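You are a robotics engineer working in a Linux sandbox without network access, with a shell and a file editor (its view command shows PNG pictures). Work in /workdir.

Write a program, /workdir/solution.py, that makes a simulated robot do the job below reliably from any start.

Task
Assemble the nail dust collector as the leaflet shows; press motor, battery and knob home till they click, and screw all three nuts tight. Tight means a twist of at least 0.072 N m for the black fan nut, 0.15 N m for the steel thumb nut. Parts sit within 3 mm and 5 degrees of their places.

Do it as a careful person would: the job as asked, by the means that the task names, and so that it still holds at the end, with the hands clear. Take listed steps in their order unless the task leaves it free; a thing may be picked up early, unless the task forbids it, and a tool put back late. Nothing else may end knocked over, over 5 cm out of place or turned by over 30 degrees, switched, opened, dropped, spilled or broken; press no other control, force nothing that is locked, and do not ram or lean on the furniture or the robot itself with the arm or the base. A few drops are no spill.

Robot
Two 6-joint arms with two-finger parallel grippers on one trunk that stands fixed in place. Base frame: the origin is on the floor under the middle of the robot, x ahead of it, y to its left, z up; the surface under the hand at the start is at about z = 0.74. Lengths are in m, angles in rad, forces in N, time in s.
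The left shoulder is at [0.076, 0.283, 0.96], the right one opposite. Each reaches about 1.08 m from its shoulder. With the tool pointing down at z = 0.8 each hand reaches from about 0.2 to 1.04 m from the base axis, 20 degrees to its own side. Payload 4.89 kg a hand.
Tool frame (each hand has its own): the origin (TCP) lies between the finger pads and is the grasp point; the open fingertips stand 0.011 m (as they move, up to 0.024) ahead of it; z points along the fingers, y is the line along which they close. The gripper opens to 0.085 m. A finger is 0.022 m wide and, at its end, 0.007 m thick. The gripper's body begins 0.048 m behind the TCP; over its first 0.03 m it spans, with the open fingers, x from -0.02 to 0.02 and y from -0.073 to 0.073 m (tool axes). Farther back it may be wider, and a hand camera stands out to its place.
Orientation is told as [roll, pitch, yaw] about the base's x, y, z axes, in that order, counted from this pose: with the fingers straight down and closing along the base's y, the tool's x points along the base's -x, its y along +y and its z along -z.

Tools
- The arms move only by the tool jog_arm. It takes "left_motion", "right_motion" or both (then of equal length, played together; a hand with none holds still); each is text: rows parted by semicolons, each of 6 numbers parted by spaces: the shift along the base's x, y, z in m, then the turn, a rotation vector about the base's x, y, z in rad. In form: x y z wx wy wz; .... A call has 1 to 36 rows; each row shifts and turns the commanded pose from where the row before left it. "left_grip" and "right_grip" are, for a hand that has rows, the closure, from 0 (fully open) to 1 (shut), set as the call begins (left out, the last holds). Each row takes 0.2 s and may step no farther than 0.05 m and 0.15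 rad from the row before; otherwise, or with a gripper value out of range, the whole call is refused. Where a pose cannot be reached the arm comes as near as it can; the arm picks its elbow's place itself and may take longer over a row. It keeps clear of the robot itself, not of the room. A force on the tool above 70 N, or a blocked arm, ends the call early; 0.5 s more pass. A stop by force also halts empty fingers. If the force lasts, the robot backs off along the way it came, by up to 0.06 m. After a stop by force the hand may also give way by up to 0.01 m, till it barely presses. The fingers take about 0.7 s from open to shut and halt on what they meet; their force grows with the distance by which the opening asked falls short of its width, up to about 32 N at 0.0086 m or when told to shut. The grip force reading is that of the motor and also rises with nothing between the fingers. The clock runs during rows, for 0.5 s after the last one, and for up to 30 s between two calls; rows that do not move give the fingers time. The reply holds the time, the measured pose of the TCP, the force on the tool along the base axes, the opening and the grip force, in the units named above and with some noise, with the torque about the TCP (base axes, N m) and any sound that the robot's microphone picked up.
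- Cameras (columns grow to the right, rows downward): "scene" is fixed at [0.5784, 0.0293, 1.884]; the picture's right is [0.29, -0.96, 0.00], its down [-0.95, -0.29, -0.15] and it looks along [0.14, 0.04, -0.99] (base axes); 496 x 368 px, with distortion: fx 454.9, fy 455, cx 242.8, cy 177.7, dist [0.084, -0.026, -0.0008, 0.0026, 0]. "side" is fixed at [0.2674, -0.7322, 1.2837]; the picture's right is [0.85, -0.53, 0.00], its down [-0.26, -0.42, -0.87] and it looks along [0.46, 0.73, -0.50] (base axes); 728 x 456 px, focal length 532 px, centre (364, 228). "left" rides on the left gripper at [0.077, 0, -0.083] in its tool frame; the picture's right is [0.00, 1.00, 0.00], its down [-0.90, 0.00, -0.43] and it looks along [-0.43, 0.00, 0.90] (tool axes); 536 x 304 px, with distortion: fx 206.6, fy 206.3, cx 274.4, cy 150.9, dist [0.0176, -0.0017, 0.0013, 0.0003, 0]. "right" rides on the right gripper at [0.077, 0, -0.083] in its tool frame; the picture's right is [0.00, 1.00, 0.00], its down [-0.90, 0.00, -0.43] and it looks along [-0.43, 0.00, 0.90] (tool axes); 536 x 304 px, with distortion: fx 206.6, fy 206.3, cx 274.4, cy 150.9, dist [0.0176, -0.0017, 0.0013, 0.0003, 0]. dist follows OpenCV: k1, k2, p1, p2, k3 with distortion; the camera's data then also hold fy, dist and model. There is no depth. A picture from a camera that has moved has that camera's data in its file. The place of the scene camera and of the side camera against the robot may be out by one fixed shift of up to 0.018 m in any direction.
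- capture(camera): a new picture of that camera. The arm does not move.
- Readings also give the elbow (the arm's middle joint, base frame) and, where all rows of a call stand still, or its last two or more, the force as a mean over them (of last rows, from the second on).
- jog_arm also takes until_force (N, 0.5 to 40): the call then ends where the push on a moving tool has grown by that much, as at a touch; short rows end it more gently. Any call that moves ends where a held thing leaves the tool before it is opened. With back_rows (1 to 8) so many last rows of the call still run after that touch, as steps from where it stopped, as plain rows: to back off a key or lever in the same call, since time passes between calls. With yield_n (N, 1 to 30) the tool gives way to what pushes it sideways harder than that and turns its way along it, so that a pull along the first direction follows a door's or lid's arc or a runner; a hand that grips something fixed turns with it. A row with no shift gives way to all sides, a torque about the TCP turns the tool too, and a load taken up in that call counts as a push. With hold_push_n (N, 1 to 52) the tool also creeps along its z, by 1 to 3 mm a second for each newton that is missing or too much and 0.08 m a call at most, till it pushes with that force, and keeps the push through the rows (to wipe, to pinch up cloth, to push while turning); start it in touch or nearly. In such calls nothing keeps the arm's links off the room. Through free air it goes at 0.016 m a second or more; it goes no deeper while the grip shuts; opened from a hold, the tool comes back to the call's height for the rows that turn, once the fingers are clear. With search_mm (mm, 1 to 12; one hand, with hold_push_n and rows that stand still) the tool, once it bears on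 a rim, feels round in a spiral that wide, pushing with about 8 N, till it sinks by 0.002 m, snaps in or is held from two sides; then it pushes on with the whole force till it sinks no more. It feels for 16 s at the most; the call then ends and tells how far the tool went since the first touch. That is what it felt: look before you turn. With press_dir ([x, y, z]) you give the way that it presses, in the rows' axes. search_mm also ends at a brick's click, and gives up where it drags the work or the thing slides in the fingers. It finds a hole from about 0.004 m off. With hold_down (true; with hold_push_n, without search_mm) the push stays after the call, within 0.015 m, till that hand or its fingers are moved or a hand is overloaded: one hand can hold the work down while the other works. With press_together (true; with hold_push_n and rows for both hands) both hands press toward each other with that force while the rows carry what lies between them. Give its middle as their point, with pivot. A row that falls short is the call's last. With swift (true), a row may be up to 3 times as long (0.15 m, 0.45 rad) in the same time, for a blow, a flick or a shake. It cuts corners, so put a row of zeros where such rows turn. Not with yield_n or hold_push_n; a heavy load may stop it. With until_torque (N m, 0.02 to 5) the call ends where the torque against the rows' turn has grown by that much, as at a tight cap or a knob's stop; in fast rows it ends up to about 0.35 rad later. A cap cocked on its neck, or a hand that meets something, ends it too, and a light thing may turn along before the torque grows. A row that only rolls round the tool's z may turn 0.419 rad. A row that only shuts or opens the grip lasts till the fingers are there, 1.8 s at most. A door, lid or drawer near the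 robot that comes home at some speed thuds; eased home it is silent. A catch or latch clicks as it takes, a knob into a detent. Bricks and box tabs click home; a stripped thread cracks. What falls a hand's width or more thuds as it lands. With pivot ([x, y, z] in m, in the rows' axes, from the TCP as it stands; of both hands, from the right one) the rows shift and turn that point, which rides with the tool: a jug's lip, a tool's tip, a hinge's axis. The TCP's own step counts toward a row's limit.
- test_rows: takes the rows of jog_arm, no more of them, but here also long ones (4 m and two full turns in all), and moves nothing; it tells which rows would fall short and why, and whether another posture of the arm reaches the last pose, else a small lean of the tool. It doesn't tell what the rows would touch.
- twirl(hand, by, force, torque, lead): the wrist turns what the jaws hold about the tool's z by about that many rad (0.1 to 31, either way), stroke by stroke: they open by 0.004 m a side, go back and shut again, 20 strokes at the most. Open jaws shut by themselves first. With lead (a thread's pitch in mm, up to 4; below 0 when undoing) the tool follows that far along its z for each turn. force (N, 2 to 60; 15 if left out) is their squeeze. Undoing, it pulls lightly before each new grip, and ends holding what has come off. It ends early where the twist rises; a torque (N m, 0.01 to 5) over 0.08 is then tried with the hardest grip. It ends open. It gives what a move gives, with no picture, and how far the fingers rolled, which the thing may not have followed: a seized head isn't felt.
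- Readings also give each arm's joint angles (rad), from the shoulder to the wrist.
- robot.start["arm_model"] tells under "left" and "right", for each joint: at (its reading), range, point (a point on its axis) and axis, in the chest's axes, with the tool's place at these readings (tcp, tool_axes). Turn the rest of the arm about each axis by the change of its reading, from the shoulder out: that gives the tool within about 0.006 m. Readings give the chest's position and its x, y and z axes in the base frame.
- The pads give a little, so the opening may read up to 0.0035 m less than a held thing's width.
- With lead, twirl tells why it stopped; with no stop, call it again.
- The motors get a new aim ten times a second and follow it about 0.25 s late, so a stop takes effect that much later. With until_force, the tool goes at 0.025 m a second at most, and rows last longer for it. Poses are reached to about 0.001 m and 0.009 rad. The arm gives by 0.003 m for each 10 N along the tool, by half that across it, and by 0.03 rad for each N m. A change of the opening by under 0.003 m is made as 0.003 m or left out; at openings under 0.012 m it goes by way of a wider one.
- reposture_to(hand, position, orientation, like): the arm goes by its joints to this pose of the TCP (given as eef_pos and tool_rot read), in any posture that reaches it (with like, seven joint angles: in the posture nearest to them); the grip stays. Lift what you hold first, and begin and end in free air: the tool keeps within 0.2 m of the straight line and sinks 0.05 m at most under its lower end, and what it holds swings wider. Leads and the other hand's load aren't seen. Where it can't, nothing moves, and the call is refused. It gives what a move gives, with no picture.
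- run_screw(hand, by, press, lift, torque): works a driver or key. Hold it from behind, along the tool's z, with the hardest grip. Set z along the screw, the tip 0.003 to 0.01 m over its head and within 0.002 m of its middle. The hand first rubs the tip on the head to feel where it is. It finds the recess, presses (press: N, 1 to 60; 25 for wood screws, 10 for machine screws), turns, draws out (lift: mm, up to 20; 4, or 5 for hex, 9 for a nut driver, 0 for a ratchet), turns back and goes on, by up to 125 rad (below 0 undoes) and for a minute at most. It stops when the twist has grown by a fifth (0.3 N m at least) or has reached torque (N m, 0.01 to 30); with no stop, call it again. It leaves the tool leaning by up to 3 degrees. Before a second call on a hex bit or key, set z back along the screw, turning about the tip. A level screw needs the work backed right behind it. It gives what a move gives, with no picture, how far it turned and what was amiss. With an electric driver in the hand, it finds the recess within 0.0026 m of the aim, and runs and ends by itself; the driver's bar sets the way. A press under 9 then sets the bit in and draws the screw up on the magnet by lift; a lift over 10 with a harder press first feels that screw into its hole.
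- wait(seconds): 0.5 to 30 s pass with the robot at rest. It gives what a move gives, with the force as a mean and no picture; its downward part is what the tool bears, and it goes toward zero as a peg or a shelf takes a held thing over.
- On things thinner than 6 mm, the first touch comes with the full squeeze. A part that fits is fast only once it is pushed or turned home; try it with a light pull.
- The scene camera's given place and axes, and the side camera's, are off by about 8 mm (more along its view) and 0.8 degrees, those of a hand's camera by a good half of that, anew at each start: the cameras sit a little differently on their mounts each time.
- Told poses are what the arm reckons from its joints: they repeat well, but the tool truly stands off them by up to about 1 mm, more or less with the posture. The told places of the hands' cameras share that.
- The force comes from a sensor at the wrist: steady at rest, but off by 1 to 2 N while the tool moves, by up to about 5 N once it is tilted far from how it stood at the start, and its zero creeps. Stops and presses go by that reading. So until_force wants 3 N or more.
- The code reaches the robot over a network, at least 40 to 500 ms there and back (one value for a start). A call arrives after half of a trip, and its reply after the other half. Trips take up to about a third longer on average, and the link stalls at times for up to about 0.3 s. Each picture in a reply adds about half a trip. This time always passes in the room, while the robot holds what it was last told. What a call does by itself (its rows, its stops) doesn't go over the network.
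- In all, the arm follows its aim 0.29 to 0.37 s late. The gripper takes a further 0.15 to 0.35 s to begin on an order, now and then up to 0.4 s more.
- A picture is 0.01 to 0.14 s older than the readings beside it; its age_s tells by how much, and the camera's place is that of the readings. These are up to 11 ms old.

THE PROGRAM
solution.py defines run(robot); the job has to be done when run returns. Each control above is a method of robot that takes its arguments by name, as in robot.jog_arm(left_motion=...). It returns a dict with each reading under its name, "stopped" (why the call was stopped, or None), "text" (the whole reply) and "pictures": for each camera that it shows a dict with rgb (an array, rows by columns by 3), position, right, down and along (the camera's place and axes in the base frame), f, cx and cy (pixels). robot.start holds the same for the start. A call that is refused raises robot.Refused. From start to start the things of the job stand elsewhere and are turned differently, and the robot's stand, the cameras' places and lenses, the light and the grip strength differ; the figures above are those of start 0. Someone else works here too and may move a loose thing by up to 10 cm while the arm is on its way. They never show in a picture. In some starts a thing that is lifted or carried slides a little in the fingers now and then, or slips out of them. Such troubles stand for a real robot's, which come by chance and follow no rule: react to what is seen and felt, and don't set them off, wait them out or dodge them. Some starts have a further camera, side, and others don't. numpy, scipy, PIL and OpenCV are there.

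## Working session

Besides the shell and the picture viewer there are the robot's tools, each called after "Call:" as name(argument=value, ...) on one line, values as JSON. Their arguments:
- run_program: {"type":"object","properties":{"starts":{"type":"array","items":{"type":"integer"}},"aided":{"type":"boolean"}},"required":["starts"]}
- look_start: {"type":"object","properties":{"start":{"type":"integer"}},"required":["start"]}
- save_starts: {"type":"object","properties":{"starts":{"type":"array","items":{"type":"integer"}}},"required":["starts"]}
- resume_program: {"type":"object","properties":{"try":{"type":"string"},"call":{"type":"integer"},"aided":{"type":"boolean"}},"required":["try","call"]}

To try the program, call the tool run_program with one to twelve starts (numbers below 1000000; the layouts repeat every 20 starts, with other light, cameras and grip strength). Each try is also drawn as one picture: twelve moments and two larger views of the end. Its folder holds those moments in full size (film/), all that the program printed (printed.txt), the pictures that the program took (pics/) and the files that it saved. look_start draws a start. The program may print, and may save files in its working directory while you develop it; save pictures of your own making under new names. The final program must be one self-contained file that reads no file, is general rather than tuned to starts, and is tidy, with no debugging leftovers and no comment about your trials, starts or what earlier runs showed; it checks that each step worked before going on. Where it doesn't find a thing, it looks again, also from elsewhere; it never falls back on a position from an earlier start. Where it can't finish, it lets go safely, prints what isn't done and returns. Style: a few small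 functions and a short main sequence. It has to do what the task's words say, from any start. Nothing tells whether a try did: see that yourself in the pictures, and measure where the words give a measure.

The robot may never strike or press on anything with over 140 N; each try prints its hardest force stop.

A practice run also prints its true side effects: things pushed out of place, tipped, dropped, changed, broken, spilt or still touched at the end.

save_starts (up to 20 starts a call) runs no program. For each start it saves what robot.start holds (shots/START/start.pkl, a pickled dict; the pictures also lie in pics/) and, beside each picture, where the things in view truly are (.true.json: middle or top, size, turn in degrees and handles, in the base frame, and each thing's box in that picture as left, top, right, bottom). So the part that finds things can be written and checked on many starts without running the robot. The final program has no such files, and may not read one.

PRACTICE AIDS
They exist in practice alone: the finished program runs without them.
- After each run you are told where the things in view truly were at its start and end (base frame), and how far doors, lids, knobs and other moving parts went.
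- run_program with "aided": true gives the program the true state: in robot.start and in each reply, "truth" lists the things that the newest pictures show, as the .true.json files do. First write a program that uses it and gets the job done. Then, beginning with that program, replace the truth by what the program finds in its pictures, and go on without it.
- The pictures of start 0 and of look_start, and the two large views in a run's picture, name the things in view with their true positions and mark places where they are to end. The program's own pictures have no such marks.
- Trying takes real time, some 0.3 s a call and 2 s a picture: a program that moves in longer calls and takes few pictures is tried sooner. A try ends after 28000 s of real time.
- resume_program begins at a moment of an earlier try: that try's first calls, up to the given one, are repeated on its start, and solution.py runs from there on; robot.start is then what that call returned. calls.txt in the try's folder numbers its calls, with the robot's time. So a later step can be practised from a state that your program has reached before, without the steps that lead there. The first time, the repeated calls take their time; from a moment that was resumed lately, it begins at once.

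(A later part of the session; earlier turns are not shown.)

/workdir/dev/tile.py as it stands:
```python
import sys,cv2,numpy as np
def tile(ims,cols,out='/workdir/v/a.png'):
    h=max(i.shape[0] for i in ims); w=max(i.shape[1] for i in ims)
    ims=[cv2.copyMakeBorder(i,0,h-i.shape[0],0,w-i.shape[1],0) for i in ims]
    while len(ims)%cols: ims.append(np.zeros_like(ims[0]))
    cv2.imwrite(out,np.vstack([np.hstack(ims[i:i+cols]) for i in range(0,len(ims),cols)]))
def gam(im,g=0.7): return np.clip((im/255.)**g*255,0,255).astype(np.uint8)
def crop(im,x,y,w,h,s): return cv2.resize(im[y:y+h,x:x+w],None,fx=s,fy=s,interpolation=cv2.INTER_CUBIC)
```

```bash
cd /workdir && cat src/50_job.py; cat dev/debug.py; cat dev/lib.py
```

```text
# ---------------------------------------------------------------- taking and setting down

LEAST_PITCH, MOST_PITCH = -0.55, 0.85


@dataclass
class Grasp:
    price: float
    tool: Pose
    width: float
    square: bool = False    # the part is then held as for fitting
    opening: float = OPEN


def righting(lean):
    """The wrist's pitch that stands a load upright, or as nearly as may be."""
    return np.clip(-lean, LEAST_PITCH, MOST_PITCH)


def square_grasps(step, pose):
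    period, width, up = step.kind.period, step.width * MM, pose.R[:, 2]
    if pose.tilt < (0.55 if period else 0.1):
        for angle, higher in product(np.arange(0, 6.2, period or math.pi / 12), (0, 3, 6.5)):
            y = pose.R @ turn(Z * (step.across + angle)) @ X
            tcp = pose(Z * ((step.tips + higher) * MM + tip_reach(width)))
            yield Grasp(3 * higher, Pose(tcp, np.c_[np.cross(up, y), y, -up]), width, square=True)


def slanted_grasps(kind, pose):
    """Grasps for a part that lies askew or in a cramped place, and has to be set down again first."""
    handle, up = kind.shape.solids[kind.handle], pose.R[:, 2]
    centre = pose((handle.min(0) + handle.max(0)) / 2)
    for angle in np.arange(0, 6.2, kind.period / 2 or math.pi / 12):
        across = turn(Z * angle) @ X
        y, width = pose.R @ across, np.ptp(handle @ across)
        yaw = math.atan2(-y[0], y[1])
        for pitch in np.linspace(LEAST_PITCH, MOST_PITCH, 8) if abs(y[2]) < 0.3 and width < 0.07 else ():
            R, lean = facing(yaw, pitch), wrap(math.atan2(up @ turn(Z * yaw) @ X, up[2]) - pitch)
            price = 25 + 40 * abs(y[2]) + 5 * (pitch ** 2 + righting(lean) ** 2)
            price += 120 * max(0, abs(lean + righting(lean)) - 0.25)
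            for depth, aside in product((6, 3, 0), (0, -4, 4, -8, 8)):
                tcp = centre + R @ [aside * MM, 0, depth * MM - tip_reach(width)]
                yield Grasp(price + 3 * (6 - depth) + 0.2 * aside ** 2, Pose(tcp, R), width)


def leaning(bench, hand, grasp):
    """The grasp itself and, near the wall or the end of the arm's reach, the same with the wrist leaning back."""
    yield grasp
    tool, tips = grasp.tool, grasp.tool(Z * (tip_reach(grasp.width) - 3 * MM))
    for axis, cramped in ((X, hand.leftmost(tool) > bench.wall - 0.015), (-Y, hand.stretch(tool) > REACH)):
        for lean in (0.1, 0.2, 0.35, 0.55) if cramped else ():
            leant = Pose(tips + turn(axis * lean) @ (tool.p - tips), turn(axis * lean) @ tool.R)
            yield Grasp(grasp.price + 20 + 30 * lean + 250 * abs(leant.R[2, 1] - tool.R[2, 1]), leant, grasp.width)


def strain(bench, hand, tool):
    """A price for how near the pose is to the arm's limits and to the wall."""
    yaw = heading(tool.R)
    return (abs(yaw) + 200 * (hand.stretch(tool) > REACH) + 30 * max(0, 10 - (bench.wall - hand.leftmost(tool)) / MM)
            + 1000 * (abs(yaw) > SWING + 0.2 or abs(yaw - hand.bearing(tool)) > 2.9))


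def crowding(hand, tool, opening, obstacles):
    """A price for how near the hand comes to the obstacles on its way to the pose."""
    points = np.vstack([tool(hand_points(opening)), hand.joints(tool) - Z * 0.07])
    points = np.vstack([points - tool.R[:, 2] * back for back in (0, 0.02, 0.045)])
    room = np.array([obstacle.clearance(points) for obstacle in obstacles]) / MM
    return (0.15 * (10 - room) ** 2 + 100 * (1.2 - room).clip(0)).sum()


def priced(bench, hand, thing, grasp, limit):
    """The grasp with a wide and with a narrow opening, at its whole price, if that may be under the limit."""
    tool, shut = grasp.tool, grasp.tool(hand_points(round(grasp.width, 3)))
    price = grasp.price + strain(bench, hand, tool) + 100 * max(0, 1.2 - (shut[:, 2].min() - TABLE) / MM)
    price += sum(40 for failed in bench.fumbles
                 if math.dist(failed.p, tool.p) < 5 * MM and np.linalg.norm(turn_of(failed.R.T @ tool.R)) < 0.5)
    obstacles = [other for other in bench.fixtures + bench.loose
                 if other is not thing and other.distance(tool.p[None]) < 0.25]
    for gap, extra in ((16 * MM, 0), (8 * MM, 4)) if price < limit else ():
        opening = round(min(grasp.width + gap, OPEN), 3)
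        extra += 100 * max(0, 0.5 - thing.clearance(tool(hand_points(opening))) / MM)
        yield replace(grasp, price=price + extra + crowding(hand, tool, opening, obstacles), opening=opening)


def best_grasp(bench, hand, step, thing):
    best = Grasp(math.inf, None, 0)
    for grasp in sorted([*square_grasps(step, thing.pose), *slanted_grasps(step.kind, thing.pose)], key=lambda g: g.price):
        for way in leaning(bench, hand, grasp) if grasp.price < best.price else ():
            best = min([best, *priced(bench, hand, thing, way, best.price)], key=lambda g: g.price)
    if best.price > 1000:
        raise bench.fumbled(thing, hand.aim, "lies where the fingers can't get at it")
    return best


def take(bench, hand, step, thing):
    """Grips the part, after a last look from just above it; tells whether it is held as for fitting."""
    shape, grasp = thing.kind.shape, best_grasp(bench, hand, step, thing)
    tool, level = grasp.tool, abs(thing.pose.R[2, 2]) > 0.999999
    bench.travel(hand, tool.moved(-tool.R[:, 2] * 0.045), grasp.opening)
    view = hand.look()
    pose = fit([*thing.views, view], shape, thing.pose, RESTING if level else FREELY, (3, 2, 2))
    if edge_match([view], shape, pose) < 0.2:
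        raise bench.fumbled(thing, tool, "is not where it was")
    shift = (pose(shape.middle) - thing.middle) * [1, 1, not level]
    tool = tool.moved(shift)
    hand.go(tool.moved(-tool.R[:, 2] * 0.035))
    if hand.feel(tool, force=6, step=4 * MM):
        raise bench.fumbled(thing, tool, "can't be reached: the fingers met something")
    hand.go(tool)
    hand.set_opening(0)
    if abs(hand.opening - grasp.width) > 4 * MM:
        hand.set_opening(grasp.opening)
        raise bench.fumbled(thing, tool, "was missed")
    middle, R = tool.R.T @ (thing.middle + shift - hand.pose.p) * [1, 0, 1], tool.R.T @ thing.pose.R
    R = turn(np.cross(R[:, 2], unit(R[:, 2] * [1, 0, 1]))) @ R
    hand.load, bench.fumbles = Thing(thing.kind, Pose(middle - R @ shape.middle, R)), []
    bench.forget(thing)
    return grasp.square


def set_down(bench, hand):
    """Stands the load on a free spot, as upright as the wrist can make it."""
    load, opening = hand.load, round(min(hand.opening + 16 * MM, OPEN), 3)
    spot, up = bench.free_spot(load.kind.shape.radius), DOWN @ load.pose.R[:, 2]
    tools = [Pose(np.r_[(spot - R @ load.middle)[:2], TABLE - (hand.body() @ R[2]).min()], R)
             for R in (facing(yaw, righting(math.atan2(up[0], up[2]))) for yaw in np.linspace(-1.5, 1.5, 7))]
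    tool = min(tools, key=lambda tool: strain(bench, hand, tool)
               + crowding(hand, tool, opening, bench.fixtures + bench.loose))
    bench.travel(hand, tool.moved(Z * 0.015))
    hand.feel(tool.moved(-Z * 3 * MM), force=4)
    hand.go(hand.aim.moved(Z * 0.5 * MM))
    hand.let_go(16 * MM)
    bench.loose.append(Thing(load.kind, tool @ load.pose))
    hand.go(hand.aim.moved(-tool.R[:, 2] * 0.04), step=0.01)


def tool_over(seat, step):
    return Pose(seat(Z * ((step.tips + step.meets + 10) * MM + tip_reach(step.width * MM))), DOWN)


def fetch(bench, step):
    """Gets the part squarely into a hand that reaches its seat; returns that hand."""
    for _ in range(6):
        thing, goal = bench.whereabouts(step.kind), tool_over(bench.seat(step), step)
        there = Pose(thing.middle, DOWN)
        hand = bench.use(min(bench.hands, key=lambda hand: hand.stretch(there) + 0.2 * (hand.stretch(goal) > REACH)
                             + (hand.stretch(there) > REACH - 0.04)))
        if not any(view.eye is hand for view in bench.housing.views):
            bench.see_housing(hand)
        thing = bench.inspect(hand, thing)
        if thing:
            reaches = hand.stretch(goal) <= max(REACH, min(other.stretch(goal) for other in bench.hands))
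            if take(bench, hand, step, thing) and reaches:
                return hand
            set_down(bench, hand)
    raise Trouble(f"the {step.name} was not found or could not be stood upright")


def draw_near(bench):
    """Where a seat is beyond both arms, slides the housing a little toward the robot by its rim."""
    beyond = max(min(hand.stretch(tool_over(bench.seat(step), step)) for hand in bench.hands) for step in STEPS) - REACH
    if beyond < -5 * MM:
        return
    rim = min((bench.housing.pose(np.array([-10, y, 80]) * MM) for y in (-69.5, 69.5)), key=lambda point: point[0])
    tool = Pose(rim, facing(wrap(bench.housing.pose.yaw, math.pi)))
    room = min(bench.housing.distance(thing.corners + X * 0.045).min() for thing in bench.loose) + 0.04
    shift = -X * np.clip(min(beyond + 0.015, room), 0, 0.04)
    hand = bench.hand
    bench.travel(hand, tool.moved(Z * 0.025), 45 * MM)
    if not hand.feel(tool):
        hand.set_opening(0)
        hand.go(hand.aim.moved(shift), step=3 * MM)
        hand.let_go(16 * MM)
        bench.housing.pose = bench.housing.pose.moved(shift)
    bench.see_housing(hand)


# ---------------------------------------------------------------- fitting

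def check_load(hand, view):
    """Allows for a load that has slid down the fingers; one that has turned or shifted won't do."""
    shape, was = hand.load.kind.shape, view.tool @ hand.load.pose
    along_fingers = [0.15 * MM, 0.15 * MM, 5 * MM, 0.003, 0.003, 0.003]
    slid = max((fit([view], shape, was.moved(-Z * drop * MM), along_fingers, (4, 3, 2, 2)) for drop in (0, 4, 8, 12)),
               key=lambda pose: edge_match([view], shape, pose) - 5 * abs(pose.p[2] - was.p[2]))
    match, free = (edge_match([view], shape, pose) for pose in (slid, fit([view], shape, slid, FREELY)))
    if match < max(0.15, 0.45 * free):
        raise Trouble(f"the {hand.load.kind.name} has shifted in the fingers")
    if was.p[2] - slid.p[2] > 1.5 * MM:
        hand.load.pose = hand.load.pose.moved(Z * (was.p[2] - slid.p[2]))


def seated_tool(bench, hand, step):
    """The tool's pose when the load is in its seat."""
    seat, held = bench.seat(step), hand.load.pose
    yaw, period = SWING if step.twist else 0.0, step.kind.period
    if period:
        yaw += wrap(seat.yaw - Pose(None, DOWN @ held.R).yaw - yaw, period)
    return Pose(seat.p - facing(yaw) @ held.p, facing(yaw))


def height(hand, tool):
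    return (hand.pose.p[2] - tool.p[2]) / MM


def misfit(hand, why):
    """The trouble with a load that won't go on; a two-faced one is then taken to be upside down."""
    if hand.load.kind.two_faced:
        hand.load = hand.load.flipped()
    return Trouble(f"the {hand.load.kind.name} {why}")


def bring_in(bench, hand, step):
    """Lowers the load into its guide, feeling round for it if need be; returns the seated tool pose."""
    for attempt in range(3):
        bench.travel(hand, seated_tool(bench, hand, step).moved(Z * (step.meets + 18) * MM))
        view = hand.look()
        check_load(hand, view)
        view.blank(view.tool(hand.load.corners))
        if step.kind.shape.radius < 0.06 and not bench.refit_housing([view, *bench.housing.views * (not attempt)]):
            bench.housing.views = ()
            raise Trouble("the housing is not where it was")
        tool = seated_tool(bench, hand, step)
        hand.go(tool.moved(Z * (step.meets + 5) * MM), step=5 * MM)
        hand.go(tool.moved(Z * (step.meets + 5) * MM))
        if step.click:
            hand.sounds.clear()
        hand.feel(tool.moved(-Z * 3 * MM))
        if height(hand, tool) > step.rests + 2 or step.meets - step.rests < 3 and step.click:
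            hand.push(12 if step.click else 5, search_mm=4)
        if height(hand, tool) < step.rests + 2.4:
            return tool
        hand.go(hand.aim.moved(Z * (step.meets + 18 - height(hand, tool)) * MM), step=4 * MM)
    raise misfit(hand, "does not find its way in")


def press_home(hand):
    for force in (30, 45):
        hand.push(force)
        if hand.sounds[-1:] == ["snap"]:
            hand.let_go()
            return
    raise misfit(hand, "does not click")


def tighten(hand, step, zero):
    """Turns the nut on in small steps until the twist is well over its due; tells whether it got there."""
    felt = [0, 0, 0]
    while len(felt) < 24 and sorted(felt)[-3] < 1.5 * step.twist and (len(felt) < 12 or max(felt) > 0.06):
        hand.roll(0.7 * step.twist)
        felt.append(hand.twist - zero)
    return sorted(felt)[-3] > 1.1 * step.twist


def screw(hand, step, tool):
    """Runs the nut down stroke by stroke and tightens it. Bearing down on it keeps the motor in its catch."""
    if height(hand, tool) < 1.8:
        raise misfit(hand, "slides over the thread")
    axis = hand.pose(hand.load.pose.p)
    grip = Pose(np.r_[axis[:2], tool(hand.load.pose.p)[2] + (step.tips + 2.5) * MM + tip_reach(step.width * MM)], tool.R)
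    for _ in range(18):
        hand.jog([np.r_[-Z * 3 * MM, 0, 0, 0]])
        seated = hand.roll(heading(hand.aim.R) + SWING, until_torque=0.08)
        hand.let_go()
        hand.roll(heading(hand.aim.R) - SWING)
        hand.go(grip)
        zero = hand.rest_twist()
        hand.set_opening(0)
        if abs(hand.opening - step.width * MM) > 3 * MM:
            hand.set_opening((step.width + 8) * MM)
            raise Trouble(f"the {step.name} is off its thread", Thing(step.kind, upright(*axis)))
        if seated and tighten(hand, step, zero):
            hand.let_go()
            return
    if hand.feel(grip.moved(Z * 0.012), force=4):
        print(f"The {step.name} is on its thread but may not be tight.")
        hand.let_go()
        return
    hand.load = Thing(step.kind, grip.inverse() @ upright(*axis))
    raise misfit(hand, "does not take the thread")


def press_again(hand):
    """If the motor has been heard to leave its catch, presses it home again by the nut."""
    for force in (30, 45) if "pop" in hand.sounds else ():
        hand.set_opening(0)
        hand.push(force)
        hand.let_go()
        if hand.sounds[-1] == "snap":
            break
    hand.sounds.clear()


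def in_place(bench, hand, step):
    """Looks at the result. A part that lies in its place only loosely is taken again if it is off."""
    views = bench.see_housing(hand)
    if step.click or step.twist:
        return
    seat, shape = bench.seat(step), step.kind.shape
    starts = [seat.turned(Z * yaw) for yaw in (np.arange(0, step.kind.period, 0.15) if step.kind.period < 1 else [0])]
    pose = max((fit(views, shape, start, FREELY) for start in starts), key=lambda pose: edge_match(views, shape, pose))
    off = seat.inverse() @ pose
    if edge_match(views, shape, pose) < 0.25:
        raise Trouble(f"the {step.name} is not in its place")
    if np.linalg.norm(off.p[:2]) > 2.4 * MM or off.p[2] > 4 * MM or off.tilt > 0.07:
        take(bench, hand, step, Thing(step.kind, pose, views=views))
        raise Trouble(f"the {step.name} sat askew")


def back_off(bench, trouble):
    """Gets the hand out of what it was doing, and stands its load on the table."""
    hand, bench.housing.views = bench.hand, ()
    bench.loose += filter(None, [trouble.dropped])
    hand.jog([STILL] * 3)
    if hand.load:
        set_down(bench, hand)
    elif hand.aim.p[2] < OVER_ALL:
        hand.go(hand.aim.moved(-hand.aim.R[:, 2] * 0.02), step=5 * MM)


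def install(bench, step):
    last = None
    for _ in range(12):
        try:
            if last:
                back_off(bench, last)
            hand = fetch(bench, step)
            tool = bring_in(bench, hand, step)
            if step.click:
                press_home(hand)
            elif step.twist:
                screw(hand, step, tool)
                press_again(hand)
            else:
                hand.let_go()
            in_place(bench, hand, step)
            return bench.record(step)
        except Trouble as trouble:
            last = trouble
    raise last


def finish(bench):
    """Lets go of anything still held and takes the hands away."""
    for hand in sorted(bench.hands, key=lambda hand: hand is not bench.hand) * 2:
        try:
            if hand.load:
                set_down(bench, hand)
            bench.park(hand)
        except Trouble as trouble:
            print(f"While clearing the {hand.side} hand: {trouble}.")


def run(robot):
    bench = Bench(robot)
    try:
        bench.get_to_know()
        draw_near(bench)
        for step in STEPS:
            install(bench, step)
    except Exception as trouble:
        print(f"Stopped: {trouble}. Not fitted:", ", ".join(step.name for step in STEPS[len(bench.done):]))
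    finish(bench)


# ================= development logging only
import pickle, time, traceback, re
np.set_printoptions(suppress=True,precision=1,linewidth=170)
NOW=[0.]; NV=[0]; TRUTH={}; NCALL=[0]; LOGF=open('log.txt','w')
def log(*a): print('%d@%.0f'%(NCALL[0],NOW[0]),*a,file=LOGF,flush=True)
def fmt(p): return '%s y%.1f t%.1f'%(p.p*1e3,np.degrees(p.yaw),np.degrees(p.tilt))
def th(t): return 'None' if t is None else '%s %s s%.2f'%(t.kind.name,fmt(t.pose),t.score)
class Spy:
    def __init__(s,r): s.r=r
    def __getattr__(s,k): return getattr(s.r,k)
    def capture(s,**kw):
        NCALL[0]+=1; r=s.r.capture(**kw); s.last=r; return r
    def jog_arm(s,**kw):
        NCALL[0]+=1
        try: r=s.r.jog_arm(**kw)
        except Exception as e: log('REFUSED',e,str(kw)[:300]); raise
        NOW[0]=r['time_s']; side='left' if 'left_motion' in kw else 'right'; o={k:v for k,v in kw.items() if 'motion' not in k and 'grip' not in k}
        if o or r['stopped'] or r.get('heard'):
            extra=[l for l in r['text'].split('\n') if 'went since' in l]
            log('   ',side[0],o,np.array(r[side+'_eef_pos'])*1e3,'yaw %.2f'%r[side+'_tool_rot'][2],'F',np.array(r[side+'_wrist_force']),'T',np.array(r[side+'_wrist_torque'])*100,'w %.1f ff %.0f'%(r[side+'_grip_width']*1e3,r[side+'_finger_force']),'HEARD '+str(r['heard']) if r.get('heard') else '',re.sub(r'stopped in row (\d+) \(.*?\): ',r'r\1 ',re.sub('the force on the tool changed.*','touch',re.sub('the torque grew.*','torque',r['stopped'] or '')))[:110],*extra)
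        return r
_look=Hand.look
def look(self):
    v=_look(self); v.n=NV[0]; NV[0]+=1
    pickle.dump(dict(rgb=v.rgb,told=(v.told.p,v.told.R),f=v.f,centre=v.centre,dist=v.dist,opening=self.opening,side=self.side,mount=(self.mount.p,self.mount.R),time=NOW[0],call=NCALL[0],truth=self.robot.last.get('truth'),load=self.load and (self.load.kind.name,self.load.pose.p,self.load.pose.R)),open('view%03d.pkl'%v.n,'wb'))
    return v
Hand.look=look
_tinit=Trouble.__init__
def tinit(s,*a): _tinit(s,*a); log('TROUBLE',*a); print('%d@%.0f TROUBLE'%(NCALL[0],NOW[0]),str(a[0])[:90])
Trouble.__init__=tinit
def spy(owner,name,before=None,after=None):
    f=owner[name] if isinstance(owner,dict) else getattr(owner,name)
    def g(*a,**k):
        if before: log(name,before(*a,**k))
        t0=time.process_time(); r=f(*a,**k)
        if after: log(name,'->',after(r,*a,**k),'v%d cpu%.0f'%(NV[0]-1,time.process_time()-t0))
        return r
    owner.__setitem__(name,g) if isinstance(owner,dict) else setattr(owner,name,g)
G=globals()
spy(Bench,'find_housing',after=lambda r,b,h:th(b.housing))
spy(Bench,'calibrate',after=lambda r,b,h:'%s %s m%.2f mount %s %s'%(r,fmt(b.housing.pose),edge_match(b.housing.views,HOUSING,b.housing.pose),h.mount.p*1e3,turn_of(h.mount.R)*1e3))
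spy(Bench,'refit_housing',after=lambda r,b,vs:'%s %s %s'%(r,fmt(b.housing.pose),['%.2f'%edge_match([v],b.housing.kind.shape,b.housing.pose) for v in vs]))
spy(Bench,'take_stock',after=lambda r,b,vs:'\n      '.join(th(t) for t in [b.leaflet,*b.boards,*b.loose]))
spy(Bench,'inspect',after=lambda r,b,h,t:h.side+' '+th(r))
spy(Bench,'find_wall',after=lambda r,b,h:b.wall)
spy(Bench,'free_spot',after=lambda r,*a:r*1e3)
spy(G,'install',before=lambda b,s:'=========== '+s.name)
spy(G,'best_grasp',after=lambda r,b,h,s,t:'wall %.0f str %.0f %s head %.2f tilt %.2f w%.0f o%.0f room %s'%(min(999,(b.wall-h.leftmost(r[0]))*1e3),h.stretch(r[0])*1e3,r[0].p*1e3,heading(r[0].R),np.arccos(min(1,-r[0].R[2,2])),r[1]*1e3,r[2]*1e3,{x.kind.name:round(float(x.distance(r[0](hand_points(r[2]))).min()*1e3),1) for x in b.fixtures+b.loose if x is not t and x.distance(r[0](hand_points(r[2]))).min()<.015}))
spy(G,'take',after=lambda r,b,h,s,t:'w %.1f held %s'%(h.opening*1e3,fmt(Pose(np.zeros(3),DOWN)@h.load.pose)))
def _cl(h,v):
    S=h.load.kind.shape; was=v.tool@h.load.pose; fr=fit([v],S,was,FREELY); sl=fit([v],S,was,[0.15*MM,0.15*MM,5*MM,.003,.003,.003],(4,3,2,2))
    return 'v%d was %.2f slid %.2f dz %.1f free %.2f d %s t%.1f'%(v.n,edge_match([v],S,was),edge_match([v],S,sl),(sl.p[2]-was.p[2])*1e3,edge_match([v],S,fr),(fr.p-was.p)*1e3,np.degrees(fr.tilt))
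spy(G,'check_load',before=_cl)
spy(G,'bring_in',after=lambda r,b,h,s:'goal %s off %s'%(r.p*1e3,(h.pose.p-r.p)*1e3))
spy(G,'set_down',before=lambda b,h:h.side)
spy(G,'draw_near',after=lambda r,b:fmt(b.housing.pose))
_roll=Hand.roll; FELT=[]
def roll(s,a,**k):
    r=_roll(s,a,**k)
    if 0<a<.2 and not k: FELT.append(round(s.twist*100))
    return r
Hand.roll=roll
def _ti(r,h,s,z):
    o='%s zero %.3f %s'%(r,z,FELT); print(s.name,sorted(FELT)[-3:],end='; '); FELT.clear(); return o
spy(G,'tighten',after=_ti)
def _ip(r,b,h,s):
    seat,S,vs=b.seat(s),s.kind.shape,b.housing.views
    p=max((fit(vs,S,seat.turned(Z*y),FREELY) for y in (np.arange(0,.78,.15) if s.name=='impeller' else [0])),key=lambda p:edge_match(vs,S,p)); return '%s m%.2f'%(fmt(seat.inverse()@p),edge_match(vs,S,p))
spy(G,'in_place',after=_ip)
_run=run
def run(robot):
    try: _run(Spy(robot)); print('END %.0f s, %d calls, %d views'%(NOW[0],NCALL[0],NV[0]))
    except Exception: log(traceback.format_exc()); print(traceback.format_exc()[-600:])
import glob,pickle,sys
for _f in sorted(glob.glob('/workdir/src/[0-2]*.py')): exec(compile(open(_f).read(),_f,'exec'))
from tile import *
class E:
    def __init__(s,x=np.zeros(6)): s.mount=Pose(x[:3].copy(),turn(x[3:6])); s.casts=[]
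    @property
    def white(s): return np.median(s.casts[:9],axis=0)
def draw(v,shape,pose,s=4,half=None,col=(0,0,255)):
    idx=shape.visible(pose.inverse()(v.pose.p)); px=v.project(pose(shape.points[idx]))
    allp=v.project(pose(shape.corners)); c=(allp.min(0)+allp.max(0))/2
    if half is None: half=int((allp.max(0)-allp.min(0)).max()/2+8)
    x0,y0=(c-half).astype(int); 
    Mx=np.float32([[s,0,-x0*s],[0,s,-y0*s]]); im=cv2.warpAffine(gam(v.rgb[:,:,::-1]),Mx,(int(2*half*s),)*2,flags=cv2.INTER_CUBIC)
    for p in px: cv2.circle(im,tuple((((p-[x0,y0])*s)*16).astype(int).tolist()),12,col,-1,cv2.LINE_AA,4)
    return im
def drawn(v,shape,pose,size=330):
    allp=v.project(pose(shape.corners)); half=min(200,int((allp.max(0)-allp.min(0)).max()/2+8))
    return cv2.resize(draw(v,shape,pose,size/2/half,half),(size,size))
for _f in sorted(glob.glob('/workdir/src/[3-9]*.py')): exec(compile(open(_f).read(),_f,'exec'))
np.set_printoptions(suppress=True,precision=1,linewidth=170)
def fmt(p): return '%s y%.1f t%.1f'%(p.p*1e3,np.degrees(p.yaw),np.degrees(p.tilt))
def LV(run,n,eye=None):
    d=pickle.load(open(f'/workdir/runs/{run}/view{n:03d}.pkl','rb')); p,R=d['told']
    if eye is None: eye=E(); eye.mount=Pose(*d['mount'])
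    v=View(dict(rgb=d['rgb'],position=p,right=R[:,0],down=R[:,1],along=R[:,2],f=d['f'][0],fy=d['f'][1],cx=d['centre'][0],cy=d['centre'][1],dist=d['dist']),eye); v.opening=d['opening']
    v.tool=v.told@CAMERA.inverse(); v.side=d['side']; v.n=n
    for solid in finger_solids(v.opening): cv2.fillConvexPoly(v.free,cv2.convexHull(v.project(v.tool(solid)).astype(np.int32)),0)
    v.free[-len(v.free)//9:]=0
    v.free=cv2.erode(v.free,np.ones((5,5),np.uint8),borderValue=0)
    if 'white' in d: eye.casts=[d['white']]
    elif not eye.casts:
        eye.casts=[None]; cs=[]
        for k in range(40):
            if len(cs)<9 and os.path.exists(f'/workdir/runs/{run}/view{k:03d}.pkl'):
                u=LV(run,k,eye)
                if u.side==v.side: cs.append(u.cast())
        eye.casts=cs
    v.truth=d.get('truth')
    return v
def ortho(v,pose,z,w,h,s):
    Xg,Yg=np.meshgrid((np.arange(w)-w/2)*s,(h/2-np.arange(h))*s)
    return v.sample(v.rgb[:,:,::-1].copy(),v.project(pose(np.stack([Xg,Yg,0*Xg+z],-1).reshape(-1,3))).reshape(h,w,2))
import os
NAMES={'fan motor':'motor','fan impeller':'impeller','black fan nut':'fan_nut','pleated filter':'filter','copper grille':'grille','steel thumb nut':'thumb_nut','battery pack':'battery','wrist pad':'pad','speed knob':'knob','dust collector housing':'housing','dust collector leaflet':'leaflet','left dust collector parts board':'board','right dust collector parts board':'board'}
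SURVEYS=sorted([os.path.basename(p) for p in glob.glob('/workdir/runs/01[03]_*')],key=lambda s:int(s.split('start')[1]))
def load(run):
    eyes={'left':E(),'right':E()}; vs=[]; T={}
    for f in sorted(glob.glob(f'/workdir/runs/{run}/view*.pkl')):
        d=pickle.load(open(f,'rb')); v=LV(run,int(f[-7:-4]),eyes[d['side']]); v.tag=d.get('tag'); vs.append(v)
        for t in d.get('truth') or []:
            if t['name'] in NAMES:
                l=T.setdefault(NAMES[t['name']],[])
                if not any(np.linalg.norm(np.array(u['centre'])-t['centre'])<.005 for u in l): l.append(t)
    return vs,T,eyes
def tpose(t): return upright(*t['centre'][:2],t['foot_top_z'][0],np.radians(t['yaw']))
def calib(vs,T,eyes):
    for side,e in eyes.items():
        fit([v for v in vs if v.side==side and v.tag=='cal'],HOUSING,tpose(T['housing'][0]),[.01,.01,.0005,.002,.002,.1],reaches=(14,12,10,8,6,4,3,2,2,2),eye=e)
def loaded(run):
    vs,T,eyes=load(run)
    for k,(p,R) in pickle.load(open(f'/workdir/runs/{run}/mounts.pkl','rb')).items(): eyes[k].mount=Pose(p,R)
    return vs,T,eyes
def lpose(t): return upright(*t['centre'][:2],.74,np.radians(t['yaw']))@upright(0,-.0965,0)
```

```bash
cd /workdir && grep -n "zero" -A3 -B8 /tmp/src_015/50_job.py | sed -n 1,90p; cat /tmp/g.py; cat lg; ls runs | tail -30; cat /tmp/bash_jobs.1000/305c3cd43fda/stdout | tail -30
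```

```text
210-        hand.go(hand.aim.moved(Z * 5 * MM))
211-        hand.set_opening((step.width + 8) * MM)
212-        hand.feel(tool.moved(Z * stuck * MM))
213-        hand.set_opening(0)
214-        hand.load = load
215-        raise Trouble(f"the {step.name} did not click")
216-
217-
218:def tighten(hand, step, zero):
219-    """Turns the nut on in small steps until the twist is well over its due; tells whether it got there."""
220-    felt = [0, 0, 0]
221-    while len(felt) < 24 and sorted(felt)[-3] < 1.5 * step.twist and (len(felt) < 12 or max(felt) > 0.06):
222-        hand.roll(0.7 * step.twist)
223:        felt.append(hand.twist - zero)
224-    return sorted(felt)[-3] > 1.1 * step.twist
225-
226-
227-def screw(hand, step, tool):
228-    """Runs the nut down stroke by stroke and tightens it."""
229-    hand.push(4)
230-    axis = hand.pose(hand.load.pose.p)
231-    grip = Pose(np.r_[axis[:2], tool(hand.load.pose.p)[2] + (step.tips + 2) * MM + tip_reach(step.width * MM)], tool.R)
232-    for _ in range(16):
233-        seated = hand.roll(heading(hand.aim.R) + SWING, until_torque=0.08)
234-        hand.let_go()
235:        zero = hand.twist
236-        hand.roll(heading(hand.aim.R) - SWING)
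237-        hand.go(grip)
238-        hand.set_opening(0)
239-        if abs(hand.opening - step.width * MM) > 3 * MM:
240-            hand.set_opening((step.width + 8) * MM)
241-            raise Trouble(f"the {step.name} is off its thread")
242:        if seated and tighten(hand, step, zero):
243-            hand.let_go()
244-            if hand.sounds.rfind("pop") > hand.sounds.rfind("snap"):
245-                hand.set_opening(0)
# grasp planning on truth for all layouts
from lib import *
import types
class R: pass
for run in [SURVEYS[i] for i in (9,11,15,17)]:
    vs,T,eyes=loaded(run)
    r=R(); r.start=pickle.load(open('shots/0/start.pkl','rb'))
    b=Bench(r); b.housing=Thing(KINDS['housing'],tpose(T['housing'][0]))
    b.leaflet=Thing(KINDS['leaflet'],lpose(T['leaflet'][0])); b.boards=[Thing(KINDS['board'],tpose(t)) for t in T['board']]
    b.wall=round((np.mean([t['centre'][1] for t in T['board']])+.01)/.05)*.05-.01+.602
    x,y,_=b.housing.pose.p; area=[[x-.36,y-.68],[x+.28,y+.68]]
    sv=[v for v in vs if v.tool.p[2]>1.0 and v.tag!='cal']
    for s in sorted(STEPS,key=lambda s:list(KINDS).index(s.name)):
        b.loose+=filter(None,[recognise(sv,s.kind,area,[b.housing,b.leaflet,*b.loose])])
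    out=[]
    for s in STEPS:
        ts=[t for t in b.loose if t.kind is s.kind]
        if not ts: out.append(s.name+' MISSING'); continue
        t=ts[0]; goal=tool_over(b.seat(s),s)
        h=min(b.hands,key=lambda hand: hand.stretch(Pose(t.middle,DOWN))+0.2*(hand.stretch(goal)>REACH))
        tool,w,o=best_grasp(b,h,s,t); wr=(b.wall-h.leftmost(tool))*1e3
        room=min(x.distance(tool(hand_points(o))).min() for x in b.fixtures+b.loose if x is not t)*1e3
        tl=np.arccos(min(1,-tool.R[2,2]))
        if wr<25 or h.stretch(tool)>.78 or h.stretch(goal)>.78 or room<3 or tl>.01: out.append('%s/%s t%.0f wall%.0f str%.0f/%.0f tilt%.2f room%.1f'%(s.name,h.side[0],np.degrees(t.pose.tilt),min(wr,99),h.stretch(tool)*1e3,h.stretch(goal)*1e3,tl,room))
        b.loose.remove(t)
    print(int(run[-2:])%20,' | '.join(out),flush=True)
#!/bin/bash
# lg run from to  (call numbers)
awk -v a=$2 -v b=$3 '{ if (match($0,/^[0-9]+@/)) n=substr($0,1,RLENGTH-1)+0; if (n>=a && n<=b) print }' /workdir/runs/$1/log.txt | sed "s/ cpu[0-9]*//; s/{'until_torque': 0.08}/roll/; s/{'until_force': /feel{/; s/'hold_push_n': /push /; s/  */ /g" | cut -c1-${W:-190}
011_start23
011_start26
011_start27
012_start10
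013_start30
013_start31
013_start32
013_start33
013_start34
013_start35
013_start36
013_start37
013_start38
013_start39
014_start40
014_start42
014_start44
014_start46
015_start41
015_start43
015_start45
015_start47
015_start48
015_start49
015_start51
015_start55
015_start57
015_start58
015_start60
015_start62
16 15s 
18 8s 
battery 1.1s 20: 0.84 d1.2,1.3 t26/26 | 22: 0.94 d0.2,1.1 t0/0 | 24: 0.95 d0.9,1.1 t0/0 | 26: 0.81 d0.6,-0.0 t14/14 | 28: 0.69 d0.2,0.5 t10/10 | 30: 0.91 d0.6,1.1 t0/0 | 32: 0.80 d0.3,1.0 t14/14 | 34: 0.95 d0.4,1.1 t0/0 | 36: 0.92 d0.5,1.1 t0/0 | 38: 0.82 d0.1,1.2 t13/13
fan_nut 0.2s 20: 0.79/0.38 d0.3,0.1 t0/0 | 22: 0.73 d1.1,0.1 t0/0 | 24: 0.77 d0.4,0.1 t0/0 | 26: 0.77 d0.6,0.1 t0/0 | 28: 0.51 d0.5,0.1 t0/0 | 30: 0.77 d0.6,0.1 t0/0 | 32: 0.76 d0.3,0.1 t0/0 | 34: 0.81 d0.4,0.1 t0/0 | 36: 0.69 d0.8,0.1 t0/0 | 38: 0.79/0.33 d0.9,0.1 t0/0
filter 5.7s 20: 0.76 d0.5,-0.1 t5/5 | 22: 0.80 d1.2,-0.2 t0/0 | 24: 0.70 d0.5,-0.1 t5/5 | 26: 0.91 d0.4,-0.2 t0/0 | 28: 0.61 d0.5,-0.2 t0/0 | 30: 0.86 d0.5,-0.2 t0/0 | 32: 0.84 d0.3,-0.2 t0/0 | 34: 0.76 d0.3,-0.6 t6/6 | 36: 0.62 d0.9,-0.4 t7/6 | 38: 0.88 d0.6,-0.2 t0/0
grille 29.7s 20: 0.66 d0.3,0.5 t0/0 | 22: 0.70 d0.8,0.5 t0/0 | 24: 0.69 d0.7,0.5 t0/0 | 26: 0.68 d0.3,0.5 t0/0 | 28: 0.53 d0.5,0.5 t0/0 | 30: 0.70 d0.3,0.5 t0/0 | 32: 0.71 d0.4,0.5 t0/0 | 34: 0.71 d0.4,0.5 t0/0 | 36: 0.65 d0.1,0.5 t0/0 | 38: 0.66 d0.2,0.5 t0/0
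impeller 1.1s 20: 0.73 d0.3,-0.6 t0/0 | 22: 0.71 d1.0,-0.6 t0/0 | 24: 0.72 d0.6,-0.6 t0/0 | 26: 0.74 d0.6,-0.6 t0/0 | 28: 0.57 d0.8,-0.6 t0/0 | 30: 0.73 d0.6,-0.6 t0/0 | 32: 0.74 d0.4,-0.6 t0/0 | 34: 0.75 d0.2,-0.6 t0/0 | 36: 0.69 d1.1,-0.6 t0/0 | 38: 0.74 d0.7,-0.6 t0/0
knob 0.3s 20: 0.73 d0.3,-0.5 t0/0 | 22: 0.65 d1.4,-0.5 t0/0 | 24: 0.61 d0.6,-0.5 t0/0 | 26: 0.73 d0.6,-0.5 t0/0 | 28: 0.50 d1.5,-0.5 t0/0 | 30: 0.65 d0.7,-0.5 t0/0 | 32: 0.61 d0.4,-0.5 t0/0 | 34: 0.68 d0.2,-0.5 t0/0 | 36: 0.60 d0.8,-0.5 t0/0 | 38: 0.64 d0.5,-0.5 t0/0
motor 1.3s 20: 0.65 d0.2,-0.5 t0/0 | 22: 0.70 d1.1,-0.5 t0/0 | 24: 0.73 d0.6,-0.5 t0/0 | 26: 0.71 d0.6,-0.5 t0/0 | 28: 0.48 d1.2,-0.5 t0/0 | 30: 0.67 d0.5,-0.5 t0/0 | 32: 0.74 d0.2,-0.5 t0/0 | 34: 0.75 d0.6,-0.5 t0/0 | 36: 0.65 d0.8,-0.5 t0/0 | 38: 0.72 d0.5,-0.5 t0/0
pad 10.0s 20: 0.55 d0.5,0.4 t0/0 | 22: 0.57 d0.4,0.4 t0/0 | 24: 0.61 d1.0,0.4 t0/0 | 26: 0.58 d0.3,-0.4 t9/9 | 28: 0.51 d0.5,0.4 t0/0 | 30: 0.55 d1.0,-0.9 t11/10 | 32: 0.63 d0.7,-0.4 t13/13 | 34: 0.60/0.36 d0.4,0.4 t0/0 | 36: 0.58 d0.3,0.4 t0/0 | 38: 0.67/0.48 d0.4,0.4 t0/0
thumb_nut 1.0s 20: 0.67 d0.4,0.7 t0/0 | 20: 0.52 d0.6,0.7 t0/0 | 22: 0.60 d0.7,-0.3 t0/0 | 22: 0.65 d1.0,-0.3 t0/0 | 24: 0.64 d1.0,0.7 t0/0 | 24: 0.56 d0.9,-0.3 t0/0 | 26: 0.65 d0.4,-0.3 t0/0 | 26: 0.67 d0.2,-0.3 t0/0 | 28: 0.51 d0.6,-0.3 t0/0 | 28: 0.48 d0.2,0.7 t0/0 | 30: 0.60 d0.8,-0.3 t0/0 | 30: 0.70 d0.8,0.7 t0/0 | 32: 0.68 d1.0,-0.3 t0/0 | 32: 0.73 d0.7,-0.1 t32/32 | 34: 0.58 d0.1,-0.3 t0/0 | 34: 0.65 d0.4,-0.3 t0/0 | 36: 0.72 d0.2,0.7 t0/0 | 36: 0.57 d0.2,-0.3 t0/0 | 38: 0.64 d0.5,-0.3 t0/0 | 38: 0.60 d0.3,-0.3 t0/0
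1 21s 
3 10s 
5 10s 
7 13s pad err 2 s0.44 at [ 726.4 -442.3  758.7] t8
9 22s 
11 25s pad err 1 s0.41 at [ 641.8 -401.4  762.4] t0 | thumb_nut err 6 s0.35 at [ 508.8 -437.7  746.7] t0 true [[0.501, -0.233, 0.754], [0.509, -0.432, 0.753]]
13 16s 
15 17s 
17 19s 
19 17s 
battery 1.3s 21: 0.75 d0.5,0.3 t20/20 | 23: 0.76 d0.3,0.4 t9/9 | 25: 0.59 d2.4,-0.4 t87/90 | 27: 0.96 d0.7,1.1 t0/0 | 29: 0.81 d0.8,1.0 t8/9 | 31: 0.65 d1.1,1.1 t0/0 | 33: 0.92 d0.5,1.1 t0/0 | 35: 0.77/0.35 d1.1,0.2 t7/7 | 37: 0.88 d0.1,1.1 t0/0 | 39: 0.89/0.49 d0.5,1.1 t0/0
fan_nut 0.3s 21: 0.79 d0.5,0.1 t0/0 | 23: 0.76 d0.1,0.1 t0/0 | 25: 0.80 d0.4,0.1 t0/0 | 27: 0.78 d0.8,0.1 t0/0 | 29: 0.53/0.41 d0.8,-1.6 t22/35 | 31: 0.77 d0.4,0.1 t0/0 | 33: 0.76/0.43 d0.8,0.1 t0/0 | 35: 0.59/0.38 d1.0,-0.4 t86/90 | 37: 0.72 d0.4,0.1 t0/0 | 39: 0.77 d1.1,0.1 t0/0
filter 7.7s 21: 0.69 d0.9,-0.1 t5/5 | 23: 0.79 d0.3,-0.2 t0/0 | 25: 0.87 d0.5,-0.2 t0/0 | 27: 0.71 d0.3,-0.2 t5/6 | 29: 0.70 d0.1,-0.8 t6/6 | 31: 0.81 d0.5,-0.2 t0/0 | 33: 0.87 d0.3,-0.2 t0/0 | 35: 0.84 d0.9,-0.2 t0/0 | 37: 0.75 d0.7,-0.2 t0/0 | 39: 0.69 d1.5,-0.4 t6/6
grille 26.9s 21: 0.72 d0.4,0.5 t0/0 | 23: 0.71 d0.7,0.5 t0/0 | 25: 0.71 d0.9,0.5 t0/0 | 27: 0.68 d0.4,0.5 t0/0 | 29: 0.66 d0.7,0.5 t0/0 | 31: 0.53 d0.6,0.5 t0/0 | 33: 0.68 d0.3,0.5 t0/0 | 35: 0.62 d0.8,0.5 t0/0 | 37: 0.75 d0.3,0.5 t0/0 | 39: 0.66 d0.5,0.5 t0/0
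impeller 1.2s 21: 0.72 d0.4,-0.6 t0/0 | 23: 0.71 d0.2,-0.6 t0/0 | 25: 0.71 d0.4,-0.6 t0/0 | 27: 0.74 d0.9,-0.6 t0/0 | 29: 0.71 d0.1,-0.6 t0/0 | 31: 0.70 d1.1,-0.6 t0/0 | 33: 0.73 d0.4,-0.6 t0/0 | 35: 0.76 d1.1,-0.6 t0/0 | 37: 0.68 d0.6,-0.6 t0/0 | 39: 0.74 d1.6,-0.6 t0/0
knob 0.3s 21: 0.67 d0.4,-0.5 t0/0 | 23: 0.64 d0.1,-0.5 t32/36 | 25: 0.64 d0.2,-0.5 t0/0 | 27: 0.65 d1.2,-0.5 t0/0 | 29: 0.64 d0.5,-0.5 t0/0 | 31: 0.68 d0.5,-0.5 t0/0 | 33: 0.69 d0.4,-0.5 t0/0 | 35: 0.76 d1.2,-0.5 t0/0 | 37: 0.68 d0.7,-0.5 t0/0 | 39: 0.60 d1.1,-0.5 t0/0
motor 1.3s 21: 0.65 d0.3,-0.5 t0/0 | 23: 0.69/0.38 d0.3,-0.5 t0/0 | 25: 0.68 d0.3,-0.5 t0/0 | 27: 0.60 d0.7,-0.1 t16/16 | 29: 0.67 d0.2,-0.5 t0/0 | 31: 0.69 d0.4,-0.5 t0/0 | 33: 0.70 d0.5,-0.5 t0/0 | 35: 0.75 d1.0,-0.5 t0/0 | 37: 0.62 d0.4,-0.5 t0/0 | 39: 0.72 d1.2,-0.5 t0/0
pad 9.9s 21: 0.67 d0.4,0.4 t0/0 | 23: 0.71 d0.6,0.4 t0/0 | 25: 0.62 d0.4,-0.3 t9/10 | 27: 0.51 d1.2,-1.3 t8/8 | 29: 0.61 d0.2,0.5 t10/10 | 31: 0.47 d0.6,0.4 t0/0 | 33: 0.57 d0.4,-0.5 t12/12 | 35: 0.54 d0.7,-0.7 t10/9 | 37: 0.64 d0.1,0.4 t0/0 | 39: 0.54 d0.6,-0.7 t12/10
thumb_nut 0.9s 21: 0.62 d0.3,0.7 t0/0 | 21: 0.58 d0.3,-0.3 t0/0 | 23: 0.75 d0.6,0.7 t0/0 | 23: 0.65 d0.7,-0.3 t0/0 | 25: 0.65/0.37 d0.8,-0.3 t0/0 | 25: 0.74 d0.9,-0.1 t26/26 | 27: 0.66 d0.8,0.7 t0/0 | 27: 0.73 d1.2,0.0 t27/26 | 29: 0.65 d0.7,0.7 t0/0 | 29: 0.69 d0.3,0.8 t26/27 | 31: 0.52 d1.2,0.7 t0/0 | 31: 0.40 d0.6,-1.0 t43/42 | 33: 0.57 d0.7,-0.3 t0/0 | 33: 0.61/0.34 d0.5,0.7 t0/0 | 35: 0.51 d0.5,-0.3 t34/33 | 35: 0.65 d1.2,0.7 t0/0 | 37: 0.69 d0.7,0.7 t0/0 | 37: 0.63 d0.2,-0.3 t0/0 | 39: 0.53 d0.7,-0.5 t34/33 | 39: 0.65 d0.4,-0.3 t0/0
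```

View /workdir/start0/pics/000_scene.png

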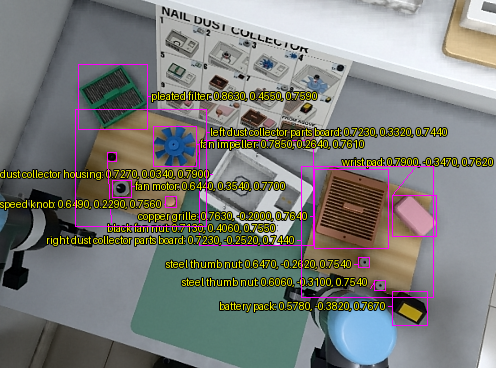

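```bash
cd /workdir && W=200 ./lg 015_start41 0 2000 | grep -n -i "fan_nut" -A28 | sed -n 1,90p
```

```text
15: fan_nut [755.3 314.8 748. ] y171.3 t0.0 s0.78
16- thumb_nut [ 498.9 -356.3 740. ] y-1.1 t0.0 s0.80
17- thumb_nut [ 651.2 -169.4 748. ] y-0.2 t0.0 s0.70 v27
18-63@84 draw_near -> [770.4 28.8 740. ] y-104.5 t0.0 v27
19-63@84 install =========== motor
20-69@106 inspect -> left motor [713.3 442.8 748.2] y-114.8 t0.0 s0.64 v30
21-69@106 best_grasp -> wall 50 str 543 [713.3 442.8 778.9] head -0.43 tilt 0.00 w38 o54 room {'board': 10.8} v30
22-74@113 l feel{6} [713.1 442.8 779.8] yaw -0.44 F [ 0. -0.5 0.3] T [ 5. -2. 3.] w 54.3 ff 0 
23-77@118 take -> w 38.0 held [ -0.3 -0. -31.4] y-90.0 t0.0 v31
24-81@125 check_load v32 was 0.28 slid 0.55 dz 1.5 free 0.58 d [0.5 0.4 2. ] t2.3
25-81@125 refit_housing -> True [770.5 28.9 740. ] y-104.5 t0.0 ['0.44', '0.68', '0.47', '0.67', '0.67'] v32
26-84@130 l feel{5} [781.2 69.7 781.6] yaw -0.25 F [-1. -0.1 0.6] T [ 7. -9. 1.] w 38.0 ff 37 r9 touch
27-84@130 bring_in -> goal [781.3 69.4 778.4] off [-0.1 0.3 3.2] v32
28-85@133 l {push 30} [781.6 69.8 777.7] yaw -0.26 F [-9.8 5.3 28. ] T [27. 2. -6.] w 38.0 ff 37 HEARD snap 
29-91@144 refit_housing -> True [770.7 29.1 740. ] y-104.5 t0.0 ['0.72', '0.65'] v34
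30-91@144 in_place -> [-0.8 1. 1.3] y-0.9 t3.6 m0.68 v34
31-91@144 install =========== impeller
32-97@154 inspect -> left impeller [835.1 263.7 748.4] y0.7 t0.0 s0.75 v37
33-97@154 best_grasp -> wall 198 str 683 [835.1 263.7 786.2] head 0.01 tilt 0.00 w26 o42 room {} v37
34-102@162 l feel{6} [835.1 263.8 786.1] yaw 0.01 F [0.2 0.4 0.5] T [-6. 0. 3.] w 42.0 ff 0 
35-105@166 take -> w 25.6 held [ -0.3 0. -37.6] y0.0 t0.0 v38
36-109@173 check_load v39 was 0.46 slid 0.50 dz 0.8 free 0.52 d [-0.4 0.1 1.1] t1.1
37-109@173 refit_housing -> True [770.7 29.1 740. ] y-104.5 t0.0 ['0.47', '0.74', '0.67'] v39
38-112@181 l feel{5} [781.7 69.5 794.7] yaw -0.26 F [-1.2 0.2 3.5] T [ 4. -7. 4.] w 25.6 ff 37 
39-112@181 bring_in -> goal [781.5 69.7 794.1] off [ 0.2 -0.2 0.6] v39
40-118@192 refit_housing -> True [770.6 29. 740. ] y-104.4 t0.0 ['0.68', '0.63'] v41
41-118@192 in_place -> [0.2 0.5 1.3] y-0.4 t0.3 m0.59 v41
42:118@192 install =========== fan_nut
43:124@202 inspect -> left fan_nut [756.3 314.7 748.1] y169.0 t0.0 s0.77 v44
44-124@202 best_grasp -> wall 154 str 594 [756.3 314.7 774.9] head 0.07 tilt 0.00 w20 o36 room {'board': 4.0} v44
45-129@210 l feel{6} [756.7 314.6 775.7] yaw 0.07 F [-0.2 -0.7 0.6] T [10. -6. 2.] w 35.6 ff 0 
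46-132@215 take -> w 19.6 held [ -0.5 -0. -26.9] y165.0 t0.0 v45
47-136@223 check_load v46 was 0.23 slid 0.41 dz 0.8 free 0.50 d [-0.8 0.2 -0.6] t5.5
48-136@223 refit_housing -> True [770.5 29. 740. ] y-104.5 t0.0 ['0.54', '0.73', '0.67'] v46
49-139@229 l feel{5} [780.2 70.4 814.2] yaw 2.36 F [-0.2 -0.3 0.2] T [ 5. -2. 3.] w 19.6 ff 38 r11 touch
50-139@229 bring_in -> goal [780.6 70.1 809.4] off [-0.4 0.3 4.8] v46
51-140@231 l {push 4} [780.2 70.4 814.2] yaw 2.36 F [-1.1 0.2 3.3] T [ 5. -2. 3.] w 19.6 ff 38 
52-141@236 l roll [780.3 69.4 813.7] yaw -2.35 F [-1.9 0. 2.9] T [19. -2. 3.] w 19.6 ff 37 HEARD pop 
53-142@238 l {} [780.3 69.3 813.8] yaw -2.35 F [-0.6 -0.5 -1.4] T [ 6. -12. 2.] w 27.6 ff 0 HEARD snap 
54-147@248 l roll [781. 70. 808.8] yaw -2.36 F [-0.1 -0.8 0.6] T [ 9. -7. 4.] w 19.6 ff 38 
55-153@260 l roll [780.7 69.5 810.4] yaw -2.35 F [ 0. -0.1 -0.3] T [-1. -9. 2.] w 19.6 ff 38 HEARD pop 
56-154@262 l {} [780.7 69.5 810.3] yaw -2.35 F [-0.4 0.1 0. ] T [-1. -7. 2.] w 27.6 ff 0 HEARD snap 
57-159@273 l roll [780.8 69.9 810.8] yaw -2.35 F [-0.3 -0.8 -1.1] T [ 12. -15. 3.] w 19.6 ff 37 
58-165@286 l roll [780.8 69.9 810.3] yaw -2.35 F [ 0.3 -0.1 0. ] T [4. 8. 0.] w 20.0 ff 38 
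59-171@298 l roll [780.3 70. 810.2] yaw -2.35 F [0.2 0. 0. ] T [2. 1. 3.] w 20.0 ff 38 
60-177@311 l roll [780.9 70.6 810.2] yaw -2.35 F [-0.2 0.2 -0.3] T [ 6. -7. 1.] w 20.0 ff 38 
61-183@325 l roll [780.6 70. 810.5] yaw -2.35 F [-0.9 0.1 -0.6] T [ -2. -11. 3.] w 20.0 ff 38 
62-189@335 l roll [781. 70. 811.3] yaw 2.14 F [ 0. -0.1 -0.8] T [ 10. -11. -7.] w 20.0 ff 38 r3 torque
63-197@345 tighten -> True zero 0.010 [13, 10, 13, 15] v46
64-203@355 refit_housing -> True [770.3 29. 740. ] y-104.3 t0.0 ['0.73', '0.71'] v48
65-203@355 in_place -> [-0.6 1.3 -0.8] y0.0 t6.2 m0.62 v48
66-203@355 install =========== filter
67-209@365 inspect -> left filter [911.1 441.4 748.2] y61.5 t5.2 s0.76 v51
68-209@365 best_grasp -> wall 44 str 770 [914.4 441.3 785. ] head -0.50 tilt 0.09 w14 o30 room {'board': 13.6} v51
69-214@372 l feel{6} [915.2 441.2 785. ] yaw -0.50 F [-0.6 -0.4 0.1] T [ 3. -11. 1.] w 30.0 ff 0 
70-217@377 take -> w 14.0 held [ -0.7 0. -37.1] y90.0 t0.0 v52
71-221@384 check_load v53 was 0.59 slid 0.78 dz 0.3 free 0.78 d [ 0.4 -0.1 0.3] t0.4
```

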